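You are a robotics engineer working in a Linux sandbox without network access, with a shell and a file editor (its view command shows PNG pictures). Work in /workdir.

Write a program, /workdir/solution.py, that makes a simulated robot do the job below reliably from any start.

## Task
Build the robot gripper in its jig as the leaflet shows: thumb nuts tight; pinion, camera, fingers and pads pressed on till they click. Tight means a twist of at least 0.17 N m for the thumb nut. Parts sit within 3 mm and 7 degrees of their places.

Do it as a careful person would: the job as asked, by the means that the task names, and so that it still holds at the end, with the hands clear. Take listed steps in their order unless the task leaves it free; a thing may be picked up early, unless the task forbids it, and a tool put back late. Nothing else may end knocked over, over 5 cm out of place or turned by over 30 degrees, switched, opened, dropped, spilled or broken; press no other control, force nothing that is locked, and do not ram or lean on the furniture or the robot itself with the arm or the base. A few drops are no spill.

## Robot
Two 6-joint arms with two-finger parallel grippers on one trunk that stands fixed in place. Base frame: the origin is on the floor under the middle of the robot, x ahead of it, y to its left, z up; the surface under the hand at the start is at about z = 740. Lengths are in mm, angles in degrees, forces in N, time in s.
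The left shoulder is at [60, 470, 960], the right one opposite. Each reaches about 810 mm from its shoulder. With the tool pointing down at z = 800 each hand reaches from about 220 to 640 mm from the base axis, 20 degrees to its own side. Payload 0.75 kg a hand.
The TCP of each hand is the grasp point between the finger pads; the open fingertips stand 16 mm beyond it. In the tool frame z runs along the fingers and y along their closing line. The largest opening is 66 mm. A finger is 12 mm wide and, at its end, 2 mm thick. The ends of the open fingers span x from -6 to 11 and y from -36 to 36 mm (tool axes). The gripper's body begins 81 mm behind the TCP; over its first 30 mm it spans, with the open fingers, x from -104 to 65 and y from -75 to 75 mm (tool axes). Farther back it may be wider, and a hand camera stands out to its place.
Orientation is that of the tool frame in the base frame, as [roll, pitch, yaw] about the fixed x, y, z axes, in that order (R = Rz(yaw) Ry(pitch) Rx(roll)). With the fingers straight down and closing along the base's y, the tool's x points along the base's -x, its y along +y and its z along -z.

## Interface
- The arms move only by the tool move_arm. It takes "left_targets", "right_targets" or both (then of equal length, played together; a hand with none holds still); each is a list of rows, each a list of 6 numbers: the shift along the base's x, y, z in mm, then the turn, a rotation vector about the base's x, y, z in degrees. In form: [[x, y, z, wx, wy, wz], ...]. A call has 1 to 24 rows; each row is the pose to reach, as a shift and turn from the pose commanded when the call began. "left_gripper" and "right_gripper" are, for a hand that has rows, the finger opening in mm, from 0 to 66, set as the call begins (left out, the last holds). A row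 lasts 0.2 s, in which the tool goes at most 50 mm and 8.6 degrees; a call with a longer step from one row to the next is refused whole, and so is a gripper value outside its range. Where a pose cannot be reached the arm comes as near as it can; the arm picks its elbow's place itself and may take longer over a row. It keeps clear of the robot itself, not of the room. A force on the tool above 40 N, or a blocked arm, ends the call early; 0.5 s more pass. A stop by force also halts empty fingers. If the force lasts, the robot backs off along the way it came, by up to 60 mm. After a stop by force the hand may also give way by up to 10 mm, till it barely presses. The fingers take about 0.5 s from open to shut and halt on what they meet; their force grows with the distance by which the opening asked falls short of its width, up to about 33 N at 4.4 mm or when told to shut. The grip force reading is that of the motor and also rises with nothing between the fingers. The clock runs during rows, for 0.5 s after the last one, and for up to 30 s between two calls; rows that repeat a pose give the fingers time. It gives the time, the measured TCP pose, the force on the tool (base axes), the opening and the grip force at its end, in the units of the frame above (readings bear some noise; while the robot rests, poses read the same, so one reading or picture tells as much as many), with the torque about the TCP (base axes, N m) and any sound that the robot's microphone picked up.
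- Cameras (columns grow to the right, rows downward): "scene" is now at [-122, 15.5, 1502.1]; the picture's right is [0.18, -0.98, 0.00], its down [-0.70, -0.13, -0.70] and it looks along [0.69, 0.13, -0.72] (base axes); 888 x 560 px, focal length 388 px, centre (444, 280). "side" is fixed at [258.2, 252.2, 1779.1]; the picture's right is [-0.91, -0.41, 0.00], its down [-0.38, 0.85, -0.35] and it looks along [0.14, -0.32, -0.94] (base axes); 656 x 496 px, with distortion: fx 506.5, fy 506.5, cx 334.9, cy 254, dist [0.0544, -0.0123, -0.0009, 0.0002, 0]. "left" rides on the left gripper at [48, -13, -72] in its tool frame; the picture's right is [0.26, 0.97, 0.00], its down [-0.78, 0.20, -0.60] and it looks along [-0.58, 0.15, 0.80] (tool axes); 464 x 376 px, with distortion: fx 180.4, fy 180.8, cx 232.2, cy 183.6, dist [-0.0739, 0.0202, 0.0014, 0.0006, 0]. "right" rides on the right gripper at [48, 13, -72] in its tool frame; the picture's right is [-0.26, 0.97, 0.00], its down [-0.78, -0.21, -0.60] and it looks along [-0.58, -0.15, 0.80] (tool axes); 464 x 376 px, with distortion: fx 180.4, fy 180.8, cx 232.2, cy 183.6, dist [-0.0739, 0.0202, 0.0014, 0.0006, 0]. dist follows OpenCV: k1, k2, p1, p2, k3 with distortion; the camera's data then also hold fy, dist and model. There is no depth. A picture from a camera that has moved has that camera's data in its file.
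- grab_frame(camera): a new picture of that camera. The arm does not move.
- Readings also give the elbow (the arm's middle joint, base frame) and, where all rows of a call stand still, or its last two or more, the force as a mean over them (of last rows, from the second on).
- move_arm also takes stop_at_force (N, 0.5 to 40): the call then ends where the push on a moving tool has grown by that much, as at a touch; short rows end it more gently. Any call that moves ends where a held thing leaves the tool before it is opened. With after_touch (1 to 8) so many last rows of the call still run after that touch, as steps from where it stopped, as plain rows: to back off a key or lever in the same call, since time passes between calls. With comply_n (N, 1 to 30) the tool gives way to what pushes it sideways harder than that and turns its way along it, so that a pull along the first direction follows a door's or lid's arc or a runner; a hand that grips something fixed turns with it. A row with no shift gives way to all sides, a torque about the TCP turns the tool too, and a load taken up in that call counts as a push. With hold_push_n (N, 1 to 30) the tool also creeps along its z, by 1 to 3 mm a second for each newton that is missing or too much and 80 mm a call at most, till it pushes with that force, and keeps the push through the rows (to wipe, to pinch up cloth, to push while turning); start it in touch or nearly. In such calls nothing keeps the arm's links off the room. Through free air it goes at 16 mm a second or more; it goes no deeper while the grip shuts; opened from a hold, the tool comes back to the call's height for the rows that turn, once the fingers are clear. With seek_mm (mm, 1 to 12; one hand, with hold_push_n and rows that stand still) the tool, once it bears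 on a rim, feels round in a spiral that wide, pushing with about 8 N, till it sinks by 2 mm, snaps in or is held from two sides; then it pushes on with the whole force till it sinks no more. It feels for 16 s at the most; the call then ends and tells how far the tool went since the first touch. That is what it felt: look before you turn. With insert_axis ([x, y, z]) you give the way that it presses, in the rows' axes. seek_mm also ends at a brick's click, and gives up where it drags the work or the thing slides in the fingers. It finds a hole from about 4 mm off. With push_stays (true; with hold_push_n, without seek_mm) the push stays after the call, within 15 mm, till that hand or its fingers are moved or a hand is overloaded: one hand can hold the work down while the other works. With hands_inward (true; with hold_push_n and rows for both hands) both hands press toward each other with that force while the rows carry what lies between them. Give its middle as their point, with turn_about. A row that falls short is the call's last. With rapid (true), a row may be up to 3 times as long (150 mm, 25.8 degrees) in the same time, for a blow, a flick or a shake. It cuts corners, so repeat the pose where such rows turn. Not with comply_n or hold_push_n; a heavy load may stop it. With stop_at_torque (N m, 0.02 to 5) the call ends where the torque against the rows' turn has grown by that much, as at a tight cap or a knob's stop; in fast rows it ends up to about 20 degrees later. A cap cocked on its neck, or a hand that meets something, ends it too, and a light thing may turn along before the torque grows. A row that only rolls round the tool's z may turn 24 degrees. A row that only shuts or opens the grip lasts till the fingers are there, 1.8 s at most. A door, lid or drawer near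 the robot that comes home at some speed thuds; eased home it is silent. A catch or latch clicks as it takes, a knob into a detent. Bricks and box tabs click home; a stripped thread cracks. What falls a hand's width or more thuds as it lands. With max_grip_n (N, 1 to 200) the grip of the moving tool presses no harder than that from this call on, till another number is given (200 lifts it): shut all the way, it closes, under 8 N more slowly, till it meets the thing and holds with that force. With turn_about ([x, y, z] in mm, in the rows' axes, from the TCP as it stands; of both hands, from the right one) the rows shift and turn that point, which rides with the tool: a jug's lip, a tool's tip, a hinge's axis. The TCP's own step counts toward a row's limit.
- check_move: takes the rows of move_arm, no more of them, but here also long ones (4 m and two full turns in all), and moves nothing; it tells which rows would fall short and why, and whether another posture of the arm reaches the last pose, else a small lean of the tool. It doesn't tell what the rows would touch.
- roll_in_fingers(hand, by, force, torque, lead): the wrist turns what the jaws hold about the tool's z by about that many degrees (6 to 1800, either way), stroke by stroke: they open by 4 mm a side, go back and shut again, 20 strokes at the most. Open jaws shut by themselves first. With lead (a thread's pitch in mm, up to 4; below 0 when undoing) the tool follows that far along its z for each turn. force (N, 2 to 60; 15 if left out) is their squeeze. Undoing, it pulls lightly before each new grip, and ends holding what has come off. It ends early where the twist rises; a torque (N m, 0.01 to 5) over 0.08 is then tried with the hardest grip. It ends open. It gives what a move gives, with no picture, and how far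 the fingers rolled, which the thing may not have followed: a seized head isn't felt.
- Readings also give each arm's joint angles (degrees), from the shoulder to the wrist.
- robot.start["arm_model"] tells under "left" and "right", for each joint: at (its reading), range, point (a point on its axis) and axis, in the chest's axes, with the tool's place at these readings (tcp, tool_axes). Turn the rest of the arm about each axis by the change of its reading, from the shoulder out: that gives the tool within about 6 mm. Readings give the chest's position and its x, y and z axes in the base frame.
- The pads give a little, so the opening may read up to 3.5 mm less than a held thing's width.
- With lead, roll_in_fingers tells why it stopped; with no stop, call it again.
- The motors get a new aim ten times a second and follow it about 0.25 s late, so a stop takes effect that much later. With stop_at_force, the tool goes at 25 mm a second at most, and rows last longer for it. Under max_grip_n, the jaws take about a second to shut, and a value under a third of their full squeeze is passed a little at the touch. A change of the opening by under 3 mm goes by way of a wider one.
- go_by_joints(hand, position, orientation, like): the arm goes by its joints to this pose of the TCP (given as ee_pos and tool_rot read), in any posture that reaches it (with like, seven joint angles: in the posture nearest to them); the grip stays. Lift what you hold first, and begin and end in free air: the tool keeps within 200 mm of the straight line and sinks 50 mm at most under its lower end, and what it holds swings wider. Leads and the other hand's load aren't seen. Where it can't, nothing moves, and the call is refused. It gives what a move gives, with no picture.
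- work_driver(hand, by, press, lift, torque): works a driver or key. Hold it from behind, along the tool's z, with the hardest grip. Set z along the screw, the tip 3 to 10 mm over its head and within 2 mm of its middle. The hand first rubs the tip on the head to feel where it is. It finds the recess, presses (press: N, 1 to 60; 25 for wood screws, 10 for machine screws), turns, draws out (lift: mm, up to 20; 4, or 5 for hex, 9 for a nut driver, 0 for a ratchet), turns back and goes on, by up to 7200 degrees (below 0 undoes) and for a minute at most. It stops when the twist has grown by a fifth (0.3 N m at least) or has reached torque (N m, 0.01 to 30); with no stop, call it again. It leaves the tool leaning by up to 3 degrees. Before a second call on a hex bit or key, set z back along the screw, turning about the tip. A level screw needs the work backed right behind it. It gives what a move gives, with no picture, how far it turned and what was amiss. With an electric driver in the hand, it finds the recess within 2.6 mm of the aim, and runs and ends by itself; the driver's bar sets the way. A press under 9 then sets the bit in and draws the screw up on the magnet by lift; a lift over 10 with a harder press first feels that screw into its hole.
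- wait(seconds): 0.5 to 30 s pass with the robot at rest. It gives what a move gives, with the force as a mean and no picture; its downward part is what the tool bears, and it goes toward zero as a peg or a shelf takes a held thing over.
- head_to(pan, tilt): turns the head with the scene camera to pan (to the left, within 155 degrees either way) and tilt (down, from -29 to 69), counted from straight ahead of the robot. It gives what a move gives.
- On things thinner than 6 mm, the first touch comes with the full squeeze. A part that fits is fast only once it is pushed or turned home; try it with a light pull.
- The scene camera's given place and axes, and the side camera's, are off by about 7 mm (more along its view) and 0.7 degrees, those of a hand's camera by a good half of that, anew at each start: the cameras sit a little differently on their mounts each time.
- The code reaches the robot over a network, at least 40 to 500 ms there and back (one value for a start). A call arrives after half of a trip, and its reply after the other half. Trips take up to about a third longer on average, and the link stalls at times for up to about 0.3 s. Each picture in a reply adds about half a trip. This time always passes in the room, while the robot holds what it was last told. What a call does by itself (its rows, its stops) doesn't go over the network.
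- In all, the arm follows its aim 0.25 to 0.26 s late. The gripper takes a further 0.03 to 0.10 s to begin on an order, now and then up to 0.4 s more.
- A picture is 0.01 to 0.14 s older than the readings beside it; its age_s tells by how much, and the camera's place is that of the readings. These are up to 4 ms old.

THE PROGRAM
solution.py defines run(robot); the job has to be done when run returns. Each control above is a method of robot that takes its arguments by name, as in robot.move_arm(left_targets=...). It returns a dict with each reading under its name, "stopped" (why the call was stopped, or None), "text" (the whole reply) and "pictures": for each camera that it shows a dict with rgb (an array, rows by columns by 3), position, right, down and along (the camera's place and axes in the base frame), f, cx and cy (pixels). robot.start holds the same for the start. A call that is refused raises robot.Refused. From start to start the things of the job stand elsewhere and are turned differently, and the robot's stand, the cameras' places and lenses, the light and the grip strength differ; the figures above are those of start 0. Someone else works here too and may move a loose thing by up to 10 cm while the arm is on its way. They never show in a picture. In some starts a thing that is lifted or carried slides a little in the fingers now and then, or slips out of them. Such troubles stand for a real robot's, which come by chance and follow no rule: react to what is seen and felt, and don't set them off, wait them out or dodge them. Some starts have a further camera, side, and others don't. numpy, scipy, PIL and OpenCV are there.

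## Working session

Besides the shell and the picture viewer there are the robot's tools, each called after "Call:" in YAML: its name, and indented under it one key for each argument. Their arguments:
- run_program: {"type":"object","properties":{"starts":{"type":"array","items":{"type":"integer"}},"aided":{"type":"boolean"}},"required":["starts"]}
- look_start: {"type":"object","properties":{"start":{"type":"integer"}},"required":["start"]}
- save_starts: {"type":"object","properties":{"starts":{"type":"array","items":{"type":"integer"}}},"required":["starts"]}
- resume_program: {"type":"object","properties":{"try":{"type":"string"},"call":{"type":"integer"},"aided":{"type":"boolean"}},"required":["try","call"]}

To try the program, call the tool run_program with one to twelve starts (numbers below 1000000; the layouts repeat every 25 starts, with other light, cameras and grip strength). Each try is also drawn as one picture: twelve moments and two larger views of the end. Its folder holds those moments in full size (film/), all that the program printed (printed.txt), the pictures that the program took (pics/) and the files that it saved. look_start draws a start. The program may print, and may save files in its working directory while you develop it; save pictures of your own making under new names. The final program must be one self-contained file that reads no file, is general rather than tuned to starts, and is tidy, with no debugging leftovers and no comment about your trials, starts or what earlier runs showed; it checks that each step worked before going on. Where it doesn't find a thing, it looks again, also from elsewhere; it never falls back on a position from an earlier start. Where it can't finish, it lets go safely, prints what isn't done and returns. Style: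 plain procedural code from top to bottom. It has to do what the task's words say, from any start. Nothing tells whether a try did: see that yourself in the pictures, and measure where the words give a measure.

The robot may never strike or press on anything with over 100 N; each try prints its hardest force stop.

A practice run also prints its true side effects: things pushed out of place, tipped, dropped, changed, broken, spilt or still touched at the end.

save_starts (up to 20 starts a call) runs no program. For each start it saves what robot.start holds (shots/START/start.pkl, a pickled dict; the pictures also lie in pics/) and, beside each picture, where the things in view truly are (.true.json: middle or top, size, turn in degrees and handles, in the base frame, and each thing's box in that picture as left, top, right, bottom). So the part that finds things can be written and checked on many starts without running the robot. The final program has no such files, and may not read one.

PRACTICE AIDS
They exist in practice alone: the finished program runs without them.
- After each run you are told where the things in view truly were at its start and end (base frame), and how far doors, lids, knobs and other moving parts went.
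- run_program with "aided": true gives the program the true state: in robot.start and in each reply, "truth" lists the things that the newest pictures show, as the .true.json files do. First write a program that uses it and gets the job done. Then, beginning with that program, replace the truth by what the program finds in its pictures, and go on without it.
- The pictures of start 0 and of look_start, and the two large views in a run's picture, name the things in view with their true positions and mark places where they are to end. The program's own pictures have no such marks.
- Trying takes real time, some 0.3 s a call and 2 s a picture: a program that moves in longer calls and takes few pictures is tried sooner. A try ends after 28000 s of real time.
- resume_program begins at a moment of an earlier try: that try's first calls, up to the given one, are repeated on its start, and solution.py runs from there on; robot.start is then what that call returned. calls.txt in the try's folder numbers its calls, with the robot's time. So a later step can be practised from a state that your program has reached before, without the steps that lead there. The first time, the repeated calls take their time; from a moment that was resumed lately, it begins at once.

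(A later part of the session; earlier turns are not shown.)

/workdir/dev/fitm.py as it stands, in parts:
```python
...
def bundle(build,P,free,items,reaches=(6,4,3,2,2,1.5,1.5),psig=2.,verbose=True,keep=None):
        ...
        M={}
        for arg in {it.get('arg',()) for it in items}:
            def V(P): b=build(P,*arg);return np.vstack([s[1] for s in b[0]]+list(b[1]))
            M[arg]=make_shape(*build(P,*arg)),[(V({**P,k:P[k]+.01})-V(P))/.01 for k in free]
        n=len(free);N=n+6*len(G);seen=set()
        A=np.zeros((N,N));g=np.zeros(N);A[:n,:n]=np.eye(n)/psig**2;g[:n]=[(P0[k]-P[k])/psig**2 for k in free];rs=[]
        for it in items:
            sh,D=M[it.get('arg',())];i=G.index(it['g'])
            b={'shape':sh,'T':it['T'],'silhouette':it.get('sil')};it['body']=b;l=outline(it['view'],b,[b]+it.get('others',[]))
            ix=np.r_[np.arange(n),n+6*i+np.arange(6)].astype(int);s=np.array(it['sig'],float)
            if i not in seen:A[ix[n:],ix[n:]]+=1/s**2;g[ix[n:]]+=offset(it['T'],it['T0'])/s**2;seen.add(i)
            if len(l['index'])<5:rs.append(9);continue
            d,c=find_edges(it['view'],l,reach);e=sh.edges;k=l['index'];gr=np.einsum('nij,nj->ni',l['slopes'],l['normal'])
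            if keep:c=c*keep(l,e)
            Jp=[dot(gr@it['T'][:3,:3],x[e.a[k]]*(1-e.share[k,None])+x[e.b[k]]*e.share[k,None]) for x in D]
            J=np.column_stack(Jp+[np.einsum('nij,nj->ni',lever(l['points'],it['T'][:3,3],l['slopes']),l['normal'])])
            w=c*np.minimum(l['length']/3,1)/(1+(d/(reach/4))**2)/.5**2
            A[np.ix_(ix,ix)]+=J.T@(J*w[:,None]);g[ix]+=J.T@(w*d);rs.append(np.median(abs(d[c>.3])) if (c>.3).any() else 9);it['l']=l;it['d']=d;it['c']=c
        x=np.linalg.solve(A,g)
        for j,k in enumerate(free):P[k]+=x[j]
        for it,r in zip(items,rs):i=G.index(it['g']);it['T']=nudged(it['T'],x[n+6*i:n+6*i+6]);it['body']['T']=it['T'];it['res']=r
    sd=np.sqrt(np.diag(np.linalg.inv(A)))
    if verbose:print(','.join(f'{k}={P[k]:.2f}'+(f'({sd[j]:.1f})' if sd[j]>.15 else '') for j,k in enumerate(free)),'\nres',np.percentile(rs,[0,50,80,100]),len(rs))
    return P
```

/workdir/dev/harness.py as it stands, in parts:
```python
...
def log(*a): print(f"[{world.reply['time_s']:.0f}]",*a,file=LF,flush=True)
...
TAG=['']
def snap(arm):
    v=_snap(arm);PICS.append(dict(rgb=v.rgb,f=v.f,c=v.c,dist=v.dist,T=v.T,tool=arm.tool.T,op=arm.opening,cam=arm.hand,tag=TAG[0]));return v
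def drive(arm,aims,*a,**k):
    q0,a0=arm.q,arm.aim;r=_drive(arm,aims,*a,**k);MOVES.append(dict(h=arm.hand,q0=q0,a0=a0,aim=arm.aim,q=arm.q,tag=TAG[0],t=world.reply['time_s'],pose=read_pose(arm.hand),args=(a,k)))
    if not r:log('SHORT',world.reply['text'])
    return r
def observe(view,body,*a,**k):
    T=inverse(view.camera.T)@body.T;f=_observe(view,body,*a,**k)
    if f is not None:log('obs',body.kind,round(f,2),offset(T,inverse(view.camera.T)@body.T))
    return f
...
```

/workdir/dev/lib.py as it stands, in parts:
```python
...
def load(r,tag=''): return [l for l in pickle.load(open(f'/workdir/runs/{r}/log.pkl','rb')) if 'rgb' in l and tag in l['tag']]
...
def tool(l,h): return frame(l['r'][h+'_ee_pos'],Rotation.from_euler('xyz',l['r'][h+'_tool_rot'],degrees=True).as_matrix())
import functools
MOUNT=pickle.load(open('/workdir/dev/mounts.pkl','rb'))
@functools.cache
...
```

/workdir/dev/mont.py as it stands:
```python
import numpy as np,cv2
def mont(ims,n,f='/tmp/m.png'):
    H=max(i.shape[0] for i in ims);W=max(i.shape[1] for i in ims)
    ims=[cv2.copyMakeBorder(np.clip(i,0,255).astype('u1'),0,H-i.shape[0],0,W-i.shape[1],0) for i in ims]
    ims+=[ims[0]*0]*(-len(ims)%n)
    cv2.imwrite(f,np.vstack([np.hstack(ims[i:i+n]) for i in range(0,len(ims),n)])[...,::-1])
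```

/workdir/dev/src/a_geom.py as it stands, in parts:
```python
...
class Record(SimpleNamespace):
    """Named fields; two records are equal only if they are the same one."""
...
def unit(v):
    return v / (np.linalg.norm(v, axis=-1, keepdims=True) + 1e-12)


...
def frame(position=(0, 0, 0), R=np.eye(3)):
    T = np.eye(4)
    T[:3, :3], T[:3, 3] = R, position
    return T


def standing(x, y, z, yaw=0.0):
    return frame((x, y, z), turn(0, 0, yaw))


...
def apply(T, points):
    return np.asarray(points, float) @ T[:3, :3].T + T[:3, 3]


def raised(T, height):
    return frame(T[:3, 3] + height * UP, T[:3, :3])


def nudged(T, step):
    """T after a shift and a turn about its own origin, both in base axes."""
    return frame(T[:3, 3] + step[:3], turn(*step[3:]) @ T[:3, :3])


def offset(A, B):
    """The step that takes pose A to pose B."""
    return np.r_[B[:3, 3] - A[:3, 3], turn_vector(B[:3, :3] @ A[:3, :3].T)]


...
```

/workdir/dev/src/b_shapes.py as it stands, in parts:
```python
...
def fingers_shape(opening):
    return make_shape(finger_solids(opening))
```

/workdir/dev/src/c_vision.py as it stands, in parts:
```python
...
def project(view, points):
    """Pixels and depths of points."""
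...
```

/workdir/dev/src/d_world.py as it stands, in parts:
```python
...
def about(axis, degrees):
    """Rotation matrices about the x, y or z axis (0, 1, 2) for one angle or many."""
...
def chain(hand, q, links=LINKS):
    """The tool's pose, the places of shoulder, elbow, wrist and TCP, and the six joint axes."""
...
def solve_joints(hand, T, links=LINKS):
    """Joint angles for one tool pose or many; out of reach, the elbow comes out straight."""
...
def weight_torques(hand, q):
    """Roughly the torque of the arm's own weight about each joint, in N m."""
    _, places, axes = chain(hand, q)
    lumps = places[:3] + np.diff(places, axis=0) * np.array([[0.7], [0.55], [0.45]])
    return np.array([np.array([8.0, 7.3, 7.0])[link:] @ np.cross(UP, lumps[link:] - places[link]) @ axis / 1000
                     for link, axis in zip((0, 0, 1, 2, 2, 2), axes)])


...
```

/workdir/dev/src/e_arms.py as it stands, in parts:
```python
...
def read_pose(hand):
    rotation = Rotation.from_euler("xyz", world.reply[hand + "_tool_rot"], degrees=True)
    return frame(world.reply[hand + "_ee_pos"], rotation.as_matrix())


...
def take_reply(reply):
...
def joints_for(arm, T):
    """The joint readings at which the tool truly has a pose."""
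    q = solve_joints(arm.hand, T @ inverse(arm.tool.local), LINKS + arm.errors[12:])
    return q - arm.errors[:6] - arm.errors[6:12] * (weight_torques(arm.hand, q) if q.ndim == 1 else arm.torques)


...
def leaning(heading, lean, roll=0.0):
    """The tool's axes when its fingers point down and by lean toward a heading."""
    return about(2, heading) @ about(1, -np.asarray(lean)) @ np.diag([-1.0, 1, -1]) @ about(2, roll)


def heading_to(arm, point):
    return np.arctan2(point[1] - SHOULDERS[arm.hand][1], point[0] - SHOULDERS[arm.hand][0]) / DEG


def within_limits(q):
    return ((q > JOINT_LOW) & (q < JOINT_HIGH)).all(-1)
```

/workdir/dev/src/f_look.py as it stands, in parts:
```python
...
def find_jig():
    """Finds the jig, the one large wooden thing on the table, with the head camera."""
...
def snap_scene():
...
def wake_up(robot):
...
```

```bash
cd /workdir && cat > solution.py <<'E'
import sys
sys.path.insert(0,'/workdir/dev')
from harness import *
@guarded
def run(robot):
    wake_up(robot);L,arm=world.arms
    drive(L,[joints_for(L,frame((330,400,1000),leaning(-15,10)))])
    T=frame((510,-60,880),leaning(20,40));q=joints_for(arm,T);log(q)
    drive(arm,[joints_for(arm,raised(T,30)),q],rest=3)
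    def test(name,rows,n=10,**k):
        X=[];t=world.reply['time_s']
        for i in range(n):
            r=rows(i)
            if isinstance(r,np.ndarray):take_reply(robot.go_by_joints(hand='right',position=r[:3,3].tolist(),orientation=Rotation.from_matrix(r[:3,:3]).as_euler('xyz',degrees=True).tolist()))
            else:take_reply(robot.move_arm(right_targets=[list(map(float,x)) for x in r],**k))
            X.append(np.r_[offset(T,read_pose('right')),arm.q-q])
        X=np.array(X);sd=np.sqrt((X[::2].var(0,ddof=1)+X[1::2].var(0,ddof=1))/2)
        log(name,'dt',round((world.reply['time_s']-t)/n,1),'sd',sd,'step',X[::2].mean(0)-X[1::2].mean(0));MOVES.append({'tag':name,'X':X})
    s=lambda i:1-2*(i%2);z=T[:3,2]
    for d in(.1,.5,3):test(f'z{d}',lambda i:[[0,0,d*s(i),0,0,0]]*2)
    test('z30',lambda i:[[0,0,30*s(i),0,0,0]]*3)
    for d in(.03,.3,2):test(f'roll{d}',lambda i:[[0,0,0,*(z*d*s(i))]]*2)
    test('roll2 rest6',lambda i:[[0,0,0,*(z*2*s(i))]]*6)
    test('roll2 force',lambda i:[[0,0,0,*(z*2*s(i))]]*2,stop_at_force=30)
    test('z30 slow',lambda i:[[0,0,30*s(i)*min(k/8,1),0,0,0] for k in range(1,11)])
    for d in(.15,.5):
        o=offset(T,chain('right',q+[0,0,0,0,d,0])[0]);test(f'q5 {d}',lambda i:[o*s(i)]*2)
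    test('gbj',lambda i:chain('right',q+[0,0,0,0,.5*(1-i%2),0])[0]);log(arm.q-q)
E
```

```text
(no output)
```

Call:
run_program:
  starts: [3]
  aided: true

```text
start 3: the program ran to its end; ended at 198 s after 134 calls; force stops 0; side effects: none; picture: runs/012_start3/film.png
truly, at the start (base frame, mm): servo motor middle [456.0, 165.0, 767.0], turned -108.0 degrees; motor controller middle [414.0, 297.0, 760.0], turned -72.0 degrees; battery pack middle [364.0, 380.0, 760.0], turned -89.0 degrees; guide deck middle [529.0, 329.0, 751.0], turned -79.0 degrees; slotted cover middle [637.0, 340.0, 748.0], turned -101.0 degrees; orange rack bar middle [393.0, -81.0, 757.0], turned -79.0 degrees; steel roller middle [466.0, -57.0, 745.0], turned -83.0 degrees; cover spacer middle [403.0, -252.0, 746.0], turned -50.0 degrees; blue rack bar middle [464.0, -223.0, 757.0], turned -86.0 degrees; steel roller middle [504.0, -155.0, 745.0], turned -77.0 degrees; cover spacer middle [516.0, -344.0, 746.0], turned -58.0 degrees; brass pinion middle [541.0, 471.0, 745.0], turned -97.0 degrees; thumb nut middle [604.0, -151.0, 751.0], turned -69.0 degrees; thumb nut middle [556.0, -211.0, 751.0], turned -91.0 degrees; palm camera middle [668.0, -85.0, 749.0], turned -94.0 degrees; orange finger middle [608.0, -279.0, 770.0], turned -87.0 degrees
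truly, at the end (base frame, mm): servo motor middle [456.0, 165.0, 767.0], turned -108.0 degrees; motor controller middle [414.0, 297.0, 760.0], turned -72.0 degrees; battery pack middle [364.0, 380.0, 760.0], turned -89.0 degrees; guide deck middle [529.0, 329.0, 751.0], turned -79.0 degrees; slotted cover middle [637.0, 340.0, 748.0], turned -101.0 degrees; orange rack bar middle [393.0, -81.0, 757.0], turned -79.0 degrees; steel roller middle [466.0, -57.0, 745.0], turned -83.0 degrees; cover spacer middle [403.0, -252.0, 746.0], turned -50.0 degrees; blue rack bar middle [464.0, -223.0, 757.0], turned -86.0 degrees; steel roller middle [504.0, -155.0, 745.0], turned -77.0 degrees; cover spacer middle [516.0, -344.0, 746.0], turned -58.0 degrees; brass pinion middle [541.0, 471.0, 745.0], turned -97.0 degrees; thumb nut middle [604.0, -151.0, 751.0], turned -69.0 degrees; thumb nut middle [556.0, -211.0, 751.0], turned -91.0 degrees; palm camera middle [668.0, -85.0, 749.0], turned -94.0 degrees; orange finger middle [608.0, -279.0, 770.0], turned -87.0 degrees
```

```bash
cd /workdir/runs/012_start3 && cut -c1-260 log.txt | sed 's/  */ /g'
```

```text
[8] [ 48.02 35.98 80.72 -35.12 31.67 53.08]
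[27] z0.1 dt 1.2 sd [0.34 0.12 0.84 0.06 0.07 0.05 0.01 0.04 0.07 0.01 0.04 0.01] step [ 0.12 0.06 0.3 0.03 -0.03 0.01 -0. -0.01 -0.02 -0.01 0. -0. ]
[40] z0.5 dt 1.2 sd [0.1 0.03 0.53 0.03 0.05 0.05 0.01 0.05 0.01 0.01 0.02 0.01] step [ 0.06 0.02 0.16 0.02 -0.01 0.01 -0. -0.01 -0. -0. -0.01 -0. ]
[52] z3 dt 1.2 sd [0.12 0.14 0.08 0.03 0.04 0.03 0.01 0.01 0.02 0.05 0.02 0.06] step [-0.18 0.02 -0.06 -0.03 0.05 -0.01 0. -0.01 -0. 0.11 0.03 -0.09]
[66] z30 dt 1.4 sd [0.3 0.49 0.68 0.01 0.04 0.03 0.01 0.14 0.16 0.07 0.06 0.08] step [-3.58 -3.3 6.08 -1.66 1.59 0.05 0.02 -0.71 -0.95 3.43 3.25 -4.03]
[78] roll0.03 dt 1.2 sd [0.16 0.21 1.15 0.08 0.07 0.04 0.01 0.09 0.04 0.01 0.02 0.01] step [ 0.06 0.08 0.34 0.04 -0.03 0.01 -0. -0.03 -0.01 0. -0.01 0. ]
[90] roll0.3 dt 1.2 sd [0.08 0.1 0.53 0.02 0.04 0. 0.01 0.06 0.01 0.01 0.01 0.01] step [ 0.08 -0.02 0.2 0. 0. 0. -0.01 -0.01 -0.01 -0. 0.01 -0. ]
[103] roll2 dt 1.2 sd [0.43 0.42 0.67 0.15 0.11 0.18 0.01 0.03 0.06 0.22 0.12 0.33] step [ 0.24 0.06 0.28 0.96 0.3 -1.21 -0.01 -0. -0.03 -0.06 -0. 1.6 ]
[123] roll2 rest6 dt 2.0 sd [0.48 0.37 0.39 0.15 0.13 0.19 0.02 0.02 0.04 0.28 0.15 0.38] step [ 0.56 -0.28 0.4 1.08 0.2 -1.46 -0.01 -0.01 0.01 -0.36 -0.02 2.13]
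[135] roll2 force dt 1.2 sd [0.15 0.49 0.06 0.12 0.1 0.19 0.01 0.01 0.04 0.18 0.15 0.25] step [-0.26 -0.02 -0.12 0.98 0.44 -1.26 -0. -0.01 0.01 0.19 0.03 1.49]
[163] z30 slow dt 2.8 sd [0.34 0.25 0.47 0.03 0.02 0.04 0.01 0.06 0.1 0.07 0.04 0.09] step [-3.4 -3.16 6.54 -1.62 1.51 0.03 0.03 -0.72 -1. 3.45 3.26 -4.05]
[175] q5 0.15 dt 1.2 sd [0.19 0.28 0.87 0.08 0.08 0.04 0.01 0.05 0.05 0.01 0.02 0.01] step [ 0.08 0.08 0.26 0.02 -0.01 -0.01 0. -0.01 -0.02 0. 0.01 0. ]
[188] q5 0.5 dt 1.2 sd [0.12 0.22 0.58 0.12 0.08 0.06 0.01 0.06 0.04 0.1 0.11 0.14] step [ 0.1 0.2 0.26 0.06 -0.04 0.02 0. -0.01 -0. -0.05 -0.06 0.07]
[198] gbj dt 1.0 sd [0.52 0.99 0.53 0.2 0.14 0.09 0.02 0.11 0.21 0.27 0.19 0.27] step [-0.08 -0.5 -0.14 0.03 0.05 -0.1 -0.02 -0.03 0.06 -0.02 0.05 0.14]
[198] [-0.09 0.61 0.48 0.42 0.32 -0.36]
```

```bash
cd /workdir && python3 - <<'E'
s=open('solution.py').read()
a=s.index("    for d in(.1,.5,3)")
s=s[:a]+'''    test('rollramp',lambda i:[[0,0,0,*(z*.1)]]*2,24)
    test('rollramp-',lambda i:[[0,0,0,*(z*-.1)]]*2,24)
    o=offset(T,chain('right',q+[0,0,0,0,.1,0])[0]);test('q5ramp',lambda i:[o*(1 if i<16 else -1)]*2,32)
    test('zramp',lambda i:[[0,0,.8*(1 if i<12 else -1),0,0,0]]*2,24)
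    test('z3+roll.05',lambda i:[[0,0,3*s(i),*(z*.05*s(i))]]*2,12)
    test('outback',lambda i:[[0,0,0,*(z*2)],[0]*6,[0]*6],12)
    test('roll,then zz',lambda i:[[0,0,0,*(z*2*s(i//2))]]*2 if i%2==0 else [[0,0,5,0,0,0],[0]*6,[0]*6],16)
    test('rapid',lambda i:[[0,0,0,*(z*2*s(i))]]*2,12,rapid=True)
    test('comply',lambda i:[[0,0,0,*(z*2*s(i))]]*2,12,comply_n=30)
    test('about',lambda i:[[0,0,0,*(z*2*s(i))]]*2,12,turn_about=(-199.74*z).tolist())
    test('fine rows',lambda i:[[0,0,0,*(z*2*s(i)*k/20)] for k in range(1,21)],10)
    for m in MOVES:
        if 'X' in m:
            log(m['tag'])
            for j in(3,4,5):log('  ',*np.rint(m['X'][:,6+j]*100).astype(int))
'''
s=s.replace("log(name,'dt'","(name,'dt'")
open('solution.py','w').write(s)
E
```

```text
(no output)
```

Call:
run_program:
  starts: [3]
  aided: true

```text
start 3: the program ran to its end; ended at 287 s after 194 calls; force stops 0; side effects: none; picture: runs/013_start3/film.png
truly, at the start (base frame, mm): servo motor middle [456.0, 165.0, 767.0], turned -108.0 degrees; motor controller middle [414.0, 297.0, 760.0], turned -72.0 degrees; battery pack middle [364.0, 380.0, 760.0], turned -89.0 degrees; guide deck middle [529.0, 329.0, 751.0], turned -79.0 degrees; slotted cover middle [637.0, 340.0, 748.0], turned -101.0 degrees; orange rack bar middle [393.0, -81.0, 757.0], turned -79.0 degrees; steel roller middle [466.0, -57.0, 745.0], turned -83.0 degrees; cover spacer middle [403.0, -252.0, 746.0], turned -50.0 degrees; blue rack bar middle [464.0, -223.0, 757.0], turned -86.0 degrees; steel roller middle [504.0, -155.0, 745.0], turned -77.0 degrees; cover spacer middle [516.0, -344.0, 746.0], turned -58.0 degrees; brass pinion middle [541.0, 471.0, 745.0], turned -97.0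 degrees; thumb nut middle [604.0, -151.0, 751.0], turned -69.0 degrees; thumb nut middle [556.0, -211.0, 751.0], turned -91.0 degrees; palm camera middle [668.0, -85.0, 749.0], turned -94.0 degrees; orange finger middle [608.0, -279.0, 770.0], turned -87.0 degrees
truly, at the end (base frame, mm): servo motor middle [456.0, 165.0, 767.0], turned -108.0 degrees; motor controller middle [414.0, 297.0, 760.0], turned -72.0 degrees; battery pack middle [364.0, 380.0, 760.0], turned -89.0 degrees; guide deck middle [529.0, 329.0, 751.0], turned -79.0 degrees; slotted cover middle [637.0, 340.0, 748.0], turned -101.0 degrees; orange rack bar middle [393.0, -81.0, 757.0], turned -79.0 degrees; steel roller middle [466.0, -57.0, 745.0], turned -83.0 degrees; cover spacer middle [403.0, -252.0, 746.0], turned -50.0 degrees; blue rack bar middle [464.0, -223.0, 757.0], turned -86.0 degrees; steel roller middle [504.0, -155.0, 745.0], turned -77.0 degrees; cover spacer middle [516.0, -344.0, 746.0], turned -58.0 degrees; brass pinion middle [541.0, 471.0, 745.0], turned -97.0 degrees; thumb nut middle [604.0, -151.0, 751.0], turned -69.0 degrees; thumb nut middle [556.0, -211.0, 751.0], turned -91.0 degrees; palm camera middle [668.0, -85.0, 749.0], turned -94.0 degrees; orange finger middle [608.0, -279.0, 770.0], turned -87.0 degrees
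```

```bash
cd /workdir/runs/013_start3 && cut -c6-260 log.txt | sed 's/  */ /g'
```

```text
 48.02 35.98 80.72 -35.12 31.67 53.08]
 rollramp
 41 35 34 32 33 31 30 32 33 29 29 -26 4 4 3 6 4 -18 -40 -38 -38 21 21 2
 -65 -66 -70 -70 -65 -63 -68 -66 -66 -66 -66 -80 -85 -87 -88 -86 -83 -68 -69 -67 -67 -57 -58 -61
 -45 -46 -45 -38 -37 43 44 43 44 41 41 117 116 113 114 113 114 195 223 223 223 213 213 253
 rollramp-
 0 1 0 3 3 3 3 3 3 9 10 14 11 11 13 13 12 25 36 34 59 59 59 -8
 -58 -58 -58 -45 -45 -45 -45 -48 -48 -49 -49 -38 -47 -48 -57 -57 -57 -48 -45 -42 -49 -49 -55 -99
 254 254 233 214 214 214 214 163 163 160 160 114 103 104 103 103 103 36 26 27 -28 -28 -28 -9
 q5ramp
 -10 63 63 64 64 33 35 30 22 21 15 11 2 2 2 1 2 1 1 1 1 1 13 58 58 1 1 1 1 1 33 32
 -99 -39 -38 -39 -40 -27 -20 11 14 12 12 16 49 49 49 51 51 49 49 50 49 49 71 31 31 -17 -17 -17 -17 -15 -17 -19
 -7 -87 -87 -87 -88 -15 -16 -27 -24 -27 -24 -16 -16 -16 -16 -6 -10 -9 -9 -9 -9 -9 -16 -59 -59 12 12 12 12 12 -47 -48
 zramp
 3 4 22 31 45 44 52 82 80 81 91 91 92 92 91 91 89 72 72 61 42 42 20 13
 -37 -57 -60 -60 -51 -50 -40 -18 -19 -17 -7 -6 -7 -5 -5 -5 -6 -4 -9 -29 -42 -48 -50 -60
 4 -13 -38 -47 -63 -63 -76 -109 -109 -106 -116 -116 -117 -117 -117 -118 -118 -96 -96 -86 -68 -68 -36 -27
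 z3+roll.05
 22 2 21 20 41 21 21 21 32 21 32 22
 -60 -69 -68 -71 -67 -60 -60 -60 -62 -61 -63 -58
 -36 -17 -39 -38 -65 -37 -37 -37 -56 -37 -56 -38
 outback
 -2 11 24 23 2 13 32 11 2 -26 20 -8
 -71 -71 -70 -82 -76 -67 -66 -66 -57 -89 -78 -71
 43 24 -4 -16 -27 54 -37 4 -5 56 -8 -7
 roll,then zz
 10 9 0 10 -27 -37 22 33 -16 -38 23 55 -36 -40 30 -8
 -56 -38 -63 -34 -84 -87 -47 -25 -88 -79 -67 -38 -81 -78 -55 -66
 153 171 41 -9 223 233 -6 -24 214 234 -35 -73 246 253 -38 -6
 rapid
 -14 -36 -16 42 -46 42 -56 11 50 31 25 -18
 -57 -71 -77 -59 -60 -57 -88 -47 -80 -85 -79 -79
 166 43 164 -48 226 -56 247 -6 140 -8 156 12
 comply
 -11 -19 23 1 12 -7 32 -8 32 21 33 4
 -63 -67 -67 -65 -66 -78 -77 -76 -79 -88 -67 -67
 209 64 155 3 173 34 124 55 141 -10 153 5
 about
 12 -5 24 -19 10 -18 -17 -8 11 2 -19 -18
 -65 -68 -66 -65 -67 -67 -68 -66 -66 -67 -78 -74
 193 24 126 65 173 34 222 73 182 33 191 43
 fine rows
 -40 -28 22 11 41 -19 -20 -28 23 -37
 -80 -95 -70 -68 -67 -76 -70 -77 -67 -80
 241 35 135 -17 112 23 212 36 174 44
```

```bash
cd /workdir && python3 -c "
import pickle,numpy as np
for r,tags in(('013',('zramp','z3+roll.05','roll,then zz')),('012',('z3','z30','z0.5'))):
  for m in pickle.load(open(f'runs/{r}_start3/moves.pkl','rb')):
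    if m['tag'] in tags:
        print(m['tag'])
        for j in range(3):print('  ',*np.rint((m['X'][:,j]-m['X'][0,j])*10).astype(int))
"; sed -n '60,62p' runs/013_start3/calls.txt
```

```text
zramp
   0 -1 -4 -5 -7 -6 -8 -12 -11 -9 -10 -10 -10 -10 -9 -8 -7 -5 -5 -3 2 2 5 5
   0 5 7 8 7 7 5 -1 0 0 -1 -1 1 0 0 0 0 0 1 6 10 10 10 11
   0 2 -2 -2 -2 -1 -2 -1 2 4 6 8 11 13 15 17 19 21 22 25 29 28 29 28
z3+roll.05
   0 3 0 0 -6 -3 -4 -4 -5 -3 -5 -3
   0 2 1 0 -2 -5 -5 -5 -4 -5 -4 -5
   0 2 -1 -2 -9 -8 -9 -9 -10 -10 -11 -10
roll,then zz
   0 0 3 1 7 8 -2 -4 5 7 -3 -8 6 5 -5 0
   0 -5 3 -5 10 9 -2 -7 13 6 6 1 8 6 2 3
   0 -1 2 -1 9 8 -2 -5 6 4 -3 -8 4 2 -5 0
z0.5
   0 0 2 1 1 0 0 -1 -1 -1
   0 0 0 0 0 -1 0 0 0 0
   0 -2 -3 -5 -7 -8 -11 -12 -13 -15
z3
   0 4 0 3 1 2 0 1 0 0
   0 2 2 1 3 2 4 4 4 3
   0 2 0 1 0 1 0 0 0 -1
z30
   0 34 -3 36 2 42 2 38 3 33
   0 28 -6 32 3 41 3 37 7 34
   0 -56 -1 -74 -9 -67 -13 -75 -10 -65
60 83.3 s move_arm
61 84.5 s move_arm
62 85.8 s move_arm
```

```bash
cd /workdir
cat > solution.py <<'E'
import sys
sys.path.insert(0,'/workdir/dev')
from harness import *
lib.STIFFNESS=lib.STIFFNESS*np.array([1,4.2,2.2,3,3,1])
def park(arm):
    s=1 if arm.hand=='left' else -1
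    go(arm,[joints_for(arm,frame((330,s*400,1000),leaning(-15*s,10)))])
def sync(arm):
    T=read_pose(arm.hand);arm.aim=solve_joints(arm.hand,T)
    take_reply(world.robot.go_by_joints(hand=arm.hand,position=world.reply[arm.hand+'_ee_pos'],orientation=world.reply[arm.hand+'_tool_rot']))
@guarded
def run(robot):
    wake_up(robot)
    for arm in world.arms:
        sync(arm);observe(snap(arm),arm.tool);park(arm);drive(arm,[],30,3);observe(snap(arm),arm.tool)
    find_jig();v=snap_scene();PICS.append(dict(rgb=v.rgb,f=v.f,c=v.c,dist=v.dist,T=v.T,cam='scene',tag='scene'))
    TR={}
    for t in robot.start['truth']:
        if t['name'] not in TR or t['centre'][0]<TR[t['name']]['centre'][0]:TR[t['name']]=t
    for arm in world.arms:
        s=1 if arm.hand=='left' else -1;c=world.jig.T[:3,3];TAG[0]='jig'
        for dh,le,ro,back,z in((0,25,0,70,150),(-45,45,0,50,140),(0,40,90,20,150),(30,45,170,10,150),(45,45,0,50,140),(0,15,0,130,130)):
            h=heading_to(arm,c);q=joints_for(arm,frame(c+about(2,h+dh/2)@[-back,0,z],leaning(h+dh,le,ro)))
            if not within_limits(q):continue
            go(arm,[q],66,rest=3);v=snap(arm);observe(v,world.housing);observe(v,world.jig)
        for n in (['guide deck','slotted cover','brass pinion','battery pack','motor controller','servo motor'] if s>0 else ['orange rack bar','blue rack bar','steel roller','cover spacer','thumb nut','orange finger','palm camera']):
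            c=np.array(TR[n]['centre']);TAG[0]=n;h=heading_to(arm,c)
            views=[(-60,35,0),(0,0,130),(0,0,70),(0,30,0),(0,0,-70),(0,0,-130),(60,35,0),(25,35,-130),(-25,35,130)]
            if n in('battery pack','motor controller'):views=views[::2]
            for dh,le,ro in views:
                R=leaning(h+dh,le,ro);T=frame(c,R)@frame([-8,0,-15]);d=T[:3,:3]@unit(np.array([35,10,-90.]))
                for k in range(30):
                    P=np.vstack([apply(T,arm.tool.shape.edges.at),apply(T,arm.palm.shape.edges.at)]);ok=P[:,2].min()>762
                    for t in robot.start['truth']+[dict(centre=world.jig.T[:3,3],size=[200,0],foot_top_z=[0,828])]:
                        m=np.hypot(*(P[:,:2]-t['centre'][:2]).T)<max(t['size'][:2])/2+25+(130 if 'finger' in t.get('name','') else 0)
                        if m.any() and P[m,2].min()<t['foot_top_z'][1]+14:ok=False
                    if ok:break
                    T=nudged(T,np.r_[d*2+UP*3,0,0,0])
                q=joints_for(arm,T);qh=joints_for(arm,raised(T,max(890-T[2,3],0)))
                if not within_limits(q):continue
                go(arm,[joints_for(arm,raised(arm.tool.T,max(890-arm.tool.T[2,3],0))),qh,q],rest=3);snap(arm)
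        go(arm,[joints_for(arm,raised(arm.tool.T,90))]);park(arm)
E
```

```text
(no output)
```

Call:
run_program:
  starts: [1,7,12]
  aided: true

```text
start 1: the program ran to its end; ended at 1008 s after 339 calls; force stops 0; side effects: none; picture: runs/014_start1/film.png
truly, at the start (base frame, mm): servo motor middle [459.0, 154.0, 767.0], turned -80.0 degrees; motor controller middle [384.0, 152.0, 760.0], turned -71.0 degrees; battery pack middle [309.0, 188.0, 760.0], turned -101.0 degrees; guide deck middle [527.0, 198.0, 751.0], turned -93.0 degrees; slotted cover middle [653.0, 160.0, 748.0], turned -69.0 degrees; orange rack bar middle [316.0, -152.0, 757.0], turned -106.0 degrees; steel roller middle [404.0, -128.0, 745.0], turned -89.0 degrees; cover spacer middle [477.0, -328.0, 746.0], turned -84.0 degrees; blue rack bar middle [324.0, -309.0, 757.0], turned -101.0 degrees; steel roller middle [422.0, -299.0, 745.0], turned -93.0 degrees; cover spacer middle [498.0, -275.0, 746.0], turned -98.0 degrees; brass pinion middle [563.0, 360.0, 745.0], turned -77.0 degrees; thumb nut middle [683.0, -184.0, 751.0], turned -116.0 degrees; thumb nut middle [712.0, -237.0, 751.0], turned -86.0 degrees; palm camera middle [557.0, -267.0, 749.0], turned -96.0 degrees; orange finger middle [600.0, -257.0, 770.0], turned -102.0 degrees
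truly, at the end (base frame, mm): servo motor middle [459.0, 154.0, 767.0], turned -80.0 degrees; motor controller middle [384.0, 152.0, 760.0], turned -71.0 degrees; battery pack middle [309.0, 188.0, 760.0], turned -101.0 degrees; guide deck middle [527.0, 198.0, 751.0], turned -93.0 degrees; slotted cover middle [653.0, 160.0, 748.0], turned -69.0 degrees; orange rack bar middle [316.0, -152.0, 757.0], turned -106.0 degrees; steel roller middle [404.0, -128.0, 745.0], turned -89.0 degrees; cover spacer middle [477.0, -328.0, 746.0], turned -84.0 degrees; blue rack bar middle [324.0, -309.0, 757.0], turned -101.0 degrees; steel roller middle [422.0, -299.0, 745.0], turned -93.0 degrees; cover spacer middle [498.0, -275.0, 746.0], turned -98.0 degrees; brass pinion middle [563.0, 360.0, 745.0], turned -77.0 degrees; thumb nut middle [683.0, -184.0, 751.0], turned -116.0 degrees; thumb nut middle [712.0, -237.0, 751.0], turned -86.0 degrees; palm camera middle [557.0, -267.0, 749.0], turned -96.0 degrees; orange finger middle [600.0, -257.0, 770.0], turned -102.0 degrees

start 7: the program ran to its end; ended at 1173 s after 376 calls; force stops 0; side effects: none; picture: runs/014_start7/film.png
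truly, at the start (base frame, mm): servo motor middle [398.0, 206.0, 767.0], turned -92.0 degrees; motor controller middle [449.0, 206.0, 760.0], turned -81.0 degrees; battery pack middle [328.0, 325.0, 760.0], turned -103.0 degrees; guide deck middle [521.0, 271.0, 751.0], turned -86.0 degrees; slotted cover middle [633.0, 348.0, 748.0], turned -87.0 degrees; orange rack bar middle [385.0, -180.0, 757.0], turned -67.0 degrees; steel roller middle [405.0, -20.0, 745.0], turned -58.0 degrees; cover spacer middle [383.0, -261.0, 746.0], turned -50.0 degrees; blue rack bar middle [435.0, -323.0, 757.0], turned -95.0 degrees; steel roller middle [431.0, -129.0, 745.0], turned -83.0 degrees; cover spacer middle [605.0, -357.0, 746.0], turned -67.0 degrees; brass pinion middle [388.0, 379.0, 745.0], turned -94.0 degrees; thumb nut middle [611.0, -107.0, 751.0], turned -73.0 degrees; thumb nut middle [559.0, -194.0, 751.0], turned -86.0 degrees; palm camera middle [622.0, -154.0, 749.0], turned -99.0 degrees; orange finger middle [480.0, -209.0, 770.0], turned -82.0 degrees
truly, at the end (base frame, mm): servo motor middle [398.0, 206.0, 767.0], turned -92.0 degrees; motor controller middle [449.0, 206.0, 760.0], turned -81.0 degrees; battery pack middle [328.0, 325.0, 760.0], turned -103.0 degrees; guide deck middle [521.0, 271.0, 751.0], turned -86.0 degrees; slotted cover middle [633.0, 348.0, 748.0], turned -87.0 degrees; orange rack bar middle [385.0, -180.0, 757.0], turned -67.0 degrees; steel roller middle [352.0, 19.0, 745.0], turned -59.0 degrees; cover spacer middle [383.0, -261.0, 746.0], turned -50.0 degrees; blue rack bar middle [435.0, -323.0, 757.0], turned -95.0 degrees; steel roller middle [431.0, -129.0, 745.0], turned -83.0 degrees; cover spacer middle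 [605.0, -357.0, 746.0], turned -67.0 degrees; brass pinion middle [388.0, 379.0, 745.0], turned -94.0 degrees; thumb nut middle [611.0, -107.0, 751.0], turned -73.0 degrees; thumb nut middle [559.0, -194.0, 751.0], turned -86.0 degrees; palm camera middle [622.0, -154.0, 749.0], turned -99.0 degrees; orange finger middle [480.0, -209.0, 770.0], turned -82.0 degrees

start 12: the program ran to its end; ended at 1142 s after 364 calls; force stops 0; side effects: none; picture: runs/014_start12/film.png
truly, at the start (base frame, mm): servo motor middle [367.0, 169.0, 767.0], turned -93.0 degrees; motor controller middle [447.0, 317.0, 760.0], turned -61.0 degrees; battery pack middle [330.0, 282.0, 760.0], turned -127.0 degrees; guide deck middle [520.0, 299.0, 751.0], turned -95.0 degrees; slotted cover middle [630.0, 329.0, 748.0], turned -82.0 degrees; orange rack bar middle [323.0, -93.0, 757.0], turned -70.0 degrees; steel roller middle [436.0, -90.0, 745.0], turned -97.0 degrees; cover spacer middle [496.0, -233.0, 746.0], turned -122.0 degrees; blue rack bar middle [451.0, -243.0, 757.0], turned -90.0 degrees; steel roller middle [532.0, -109.0, 745.0], turned -94.0 degrees; cover spacer middle [391.0, -180.0, 746.0], turned -63.0 degrees; brass pinion middle [364.0, 396.0, 745.0], turned -108.0 degrees; thumb nut middle [456.0, -21.0, 751.0], turned -126.0 degrees; thumb nut middle [607.0, -222.0, 751.0], turned -100.0 degrees; palm camera middle [609.0, -160.0, 749.0], turned -87.0 degrees; orange finger middle [558.0, -234.0, 770.0], turned -111.0 degrees
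truly, at the end (base frame, mm): servo motor middle [367.0, 169.0, 767.0], turned -93.0 degrees; motor controller middle [447.0, 317.0, 760.0], turned -61.0 degrees; battery pack middle [330.0, 282.0, 760.0], turned -127.0 degrees; guide deck middle [520.0, 299.0, 751.0], turned -95.0 degrees; slotted cover middle [630.0, 329.0, 748.0], turned -82.0 degrees; orange rack bar middle [323.0, -93.0, 757.0], turned -70.0 degrees; steel roller middle [436.0, -90.0, 745.0], turned -97.0 degrees; cover spacer middle [496.0, -233.0, 746.0], turned -122.0 degrees; blue rack bar middle [451.0, -243.0, 757.0], turned -90.0 degrees; steel roller middle [532.0, -109.0, 745.0], turned -94.0 degrees; cover spacer middle [391.0, -180.0, 746.0], turned -63.0 degrees; brass pinion middle [364.0, 396.0, 745.0], turned -108.0 degrees; thumb nut middle [456.0, -21.0, 751.0], turned -126.0 degrees; thumb nut middle [607.0, -222.0, 751.0], turned -100.0 degrees; palm camera middle [609.0, -160.0, 749.0], turned -87.0 degrees; orange finger middle [558.0, -234.0, 770.0], turned -111.0 degrees
```

```bash
cd /workdir/dev && python3 - <<'E'
s=open('lib.py').read()
s=s[:s.index('import functools\nMOUNT')]
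s+='''def pview(p):
    return Record(rgb=p['rgb'],soft=cv2.GaussianBlur(p['rgb'].astype(np.float32),(0,0),.6),distances=None,colours=None,T=p['T'],f=p['f'],c=p['c'],dist=p['dist'])
def pics(r,tag=''): return [p for p in pickle.load(open(f'/workdir/runs/{r}/pics.pkl','rb')) if tag in p['tag']]
def phand(p): return Record(kind='hand',shape=fingers_shape(round(p['op'])),T=p['tool'],halo=.7)
def upright(p,c,r=30,n=360,gain=1.,up=UP):
    """virtual pinhole view aimed at c, covering +-r mm"""
    v=pview(p);z=unit(np.array(c,float)-v.T[:3,3]);x=unit(np.cross(z,up));y=np.cross(z,x);g=np.linspace(-r,r,n)
    u=project(v,c+g[None,:,None]*x+g[:,None,None]*y)[0].astype('f4')
    return 255*(cv2.remap(p['rgb'],u[...,0],u[...,1],cv2.INTER_CUBIC)/255.)**(1/gain)
def ortho(p,T,z,x0,x1,y0,y1,k=8,Tc=None):
    v=pview(p);X,Y=np.meshgrid(np.arange(x0*k,x1*k)/k,np.arange(y1*k,y0*k,-1)/k)
    u=project(v,apply(T,np.dstack([X,Y,X*0+z])))[0].astype('f4');return cv2.remap(p['rgb'],u[...,0],u[...,1],cv2.INTER_CUBIC)
LAY=pickle.load(open('/workdir/dev/layouts.pkl','rb'))
def truth(s,n):
    t=min([t for k,t in LAY[n] if k==s%25],key=lambda t:t['centre'][0]);return standing(*t['centre'][:2],740,t['yaw'])
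'''
open('lib.py','w').write(s)
s=open('fitm.py').read()
s=s.replace("b={'shape':sh,'T':it['T'],'silhouette':it.get('sil')}","b=Record(shape=sh,T=it['T'],kind='x',halo=-.08)").replace("it['body']['T']","it['body'].T")
import re
s=re.sub(r"\bl\['(\w+)'\]",r'l.\1',s)
open('fitm.py','w').write(s)
E
cat > /tmp/t.py <<'E'
import sys;sys.path.insert(0,'/workdir/dev')
from lib import *
for s in(1,7,12):
  for h in('left','right'):
    M=[m for m in pickle.load(open(f'/workdir/runs/014_start{s}/moves.pkl','rb')) if m['h']==h and m['args'][0][1]==3][1:];o=''
    for j in range(6):
        A=[];b=[]
        for m in M:
            if m['tag']=='jig' or j in(0,5):w=np.sign((m['q']-m['q0'])[j])
            else:T=chain(h,m['q'])[0];w=np.sign((m['q']-solve_joints(h,raised(T,max(890-T[2,3],1))))[j])
            A.append([weight_torques(h,m['q'])[j],w]);b.append((m['q']-m['aim'])[j])
        x=np.linalg.lstsq(A,b,rcond=1e-6)[0];o+=f' {x} {np.std(b-A@x):.2f}'
    print(s,h,o)
ims=[]
for s in(1,7):ims+=[upright(p,truth(s,'guide deck')[:3,3],75,440)[60:380] for p in pics(f'014_start{s}','deck')[:6]]
mont(ims,4)
E
python3 /tmp/t.py | sed 's/  */ /g'
```

```text
1 left [0. 0.03] 0.08 [ 0.15 -0.89] 0.17 [ 0.15 -0.22] 0.21 [1.63 0.1 ] 0.27 [ 0.19 -0.08] 0.23 [ 0. -0.06] 0.29
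1 right [0. 0.03] 0.09 [ 0.14 -0.73] 0.19 [ 0.17 -0.39] 0.22 [1.37 0.04] 0.30 [ 0.3 -0.11] 0.21 [ 0. -0.11] 0.35
7 left [0. 0.03] 0.12 [ 0.16 -0.67] 0.31 [ 0.13 -0.31] 0.33 [1.69 0.17] 0.39 [ 0.65 -0.17] 0.22 [ 0. -0.17] 0.43
7 right [0. 0.02] 0.10 [ 0.15 -0.73] 0.22 [ 0.17 -0.35] 0.31 [0.92 0.1 ] 0.37 [ 0.53 -0.09] 0.25 [-0. -0.17] 0.42
12 left [ 0. -0.08] 1.06 [ 0.26 -3.2 ] 1.99 [ 0.02 -1.03] 1.34 [17.98 0.67] 3.51 [ 2.17 -1.55] 2.81 [-0. -0.4] 5.37
12 right [0. 0.02] 0.08 [ 0.16 -0.75] 0.20 [ 0.1 -0.17] 0.34 [1.4 0.2] 0.41 [ 0.56 -0.02] 0.25 [-0. -0.04] 0.47
```

View /tmp/m.png

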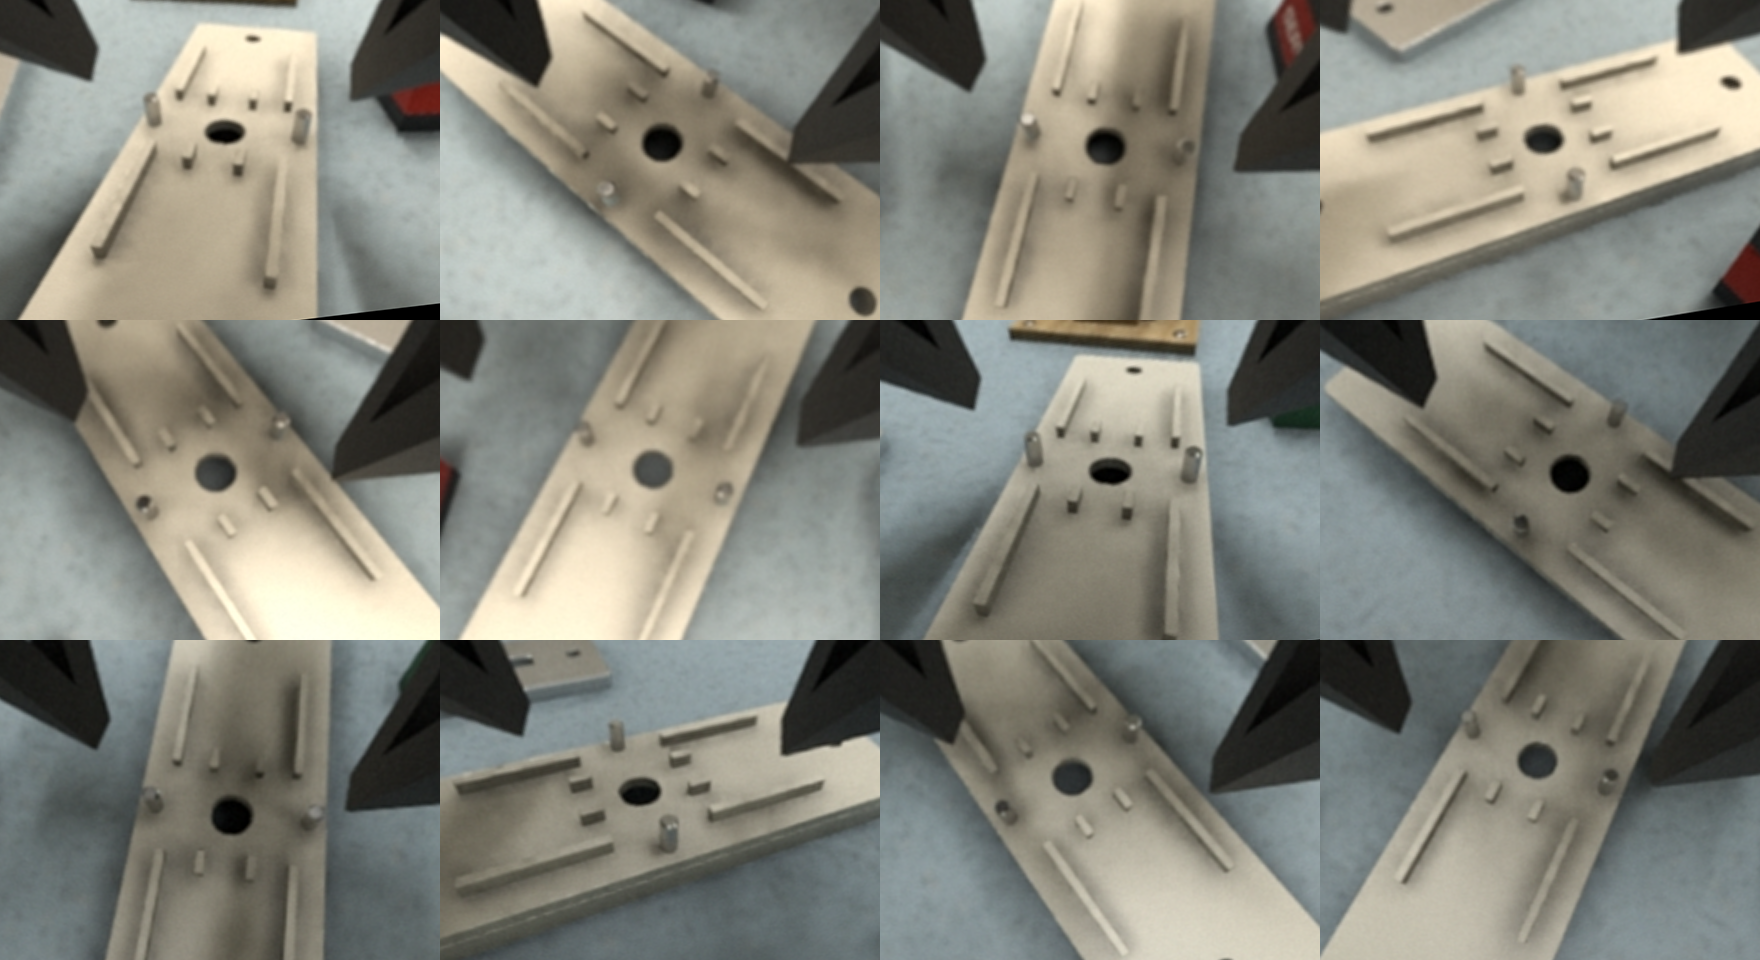

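```bash
cd /workdir/dev && grep -h -A0 SHORT ../runs/014*/log.txt | cut -c1-400; grep -h 'reach' ../runs/014*/log.txt | cut -c1-400; cat > /tmp/t.py <<'E'
import sys;sys.path.insert(0,'/workdir/dev')
from lib import *
ims=[]
for s,n,z,r,ix in((1,'orange rack bar',15,45,range(6)),(1,'blue rack bar',15,45,(1,3,5)),(7,'slotted cover',5,90,(0,1,2)),(1,'steel roller',5,16,(0,3,4)),(1,'cover spacer',6,18,(0,3,4)),(1,'palm camera',9,24,(0,1,2)),(12,'thumb nut',11,24,(0,1,2)),(1,'orange finger',30,70,(0,1,2)),(12,'servo motor',28,45,(0,3,4))):
    P=pics(f'014_start{s}',n);ims+=[upright(P[i%len(P)],truth(s,n)[:3,3]+UP*z,r,300,1.3) for i in ix]
mont(ims,6)
E
python3 /tmp/t.py
```

```text
[238] SHORT time_s: 237.8
--
[554] SHORT time_s: 553.8
left hand out of reach, approached as far as the arm can: row 7 (row 7: joint 6 at its end (1 is at the shoulder); short by 9.0 mm and 1.0 degrees)
left hand out of reach, approached as far as the arm can: row 15 (row 15: joint 6 at its end (1 is at the shoulder); short by 6.0 mm and 1.0 degrees)
```

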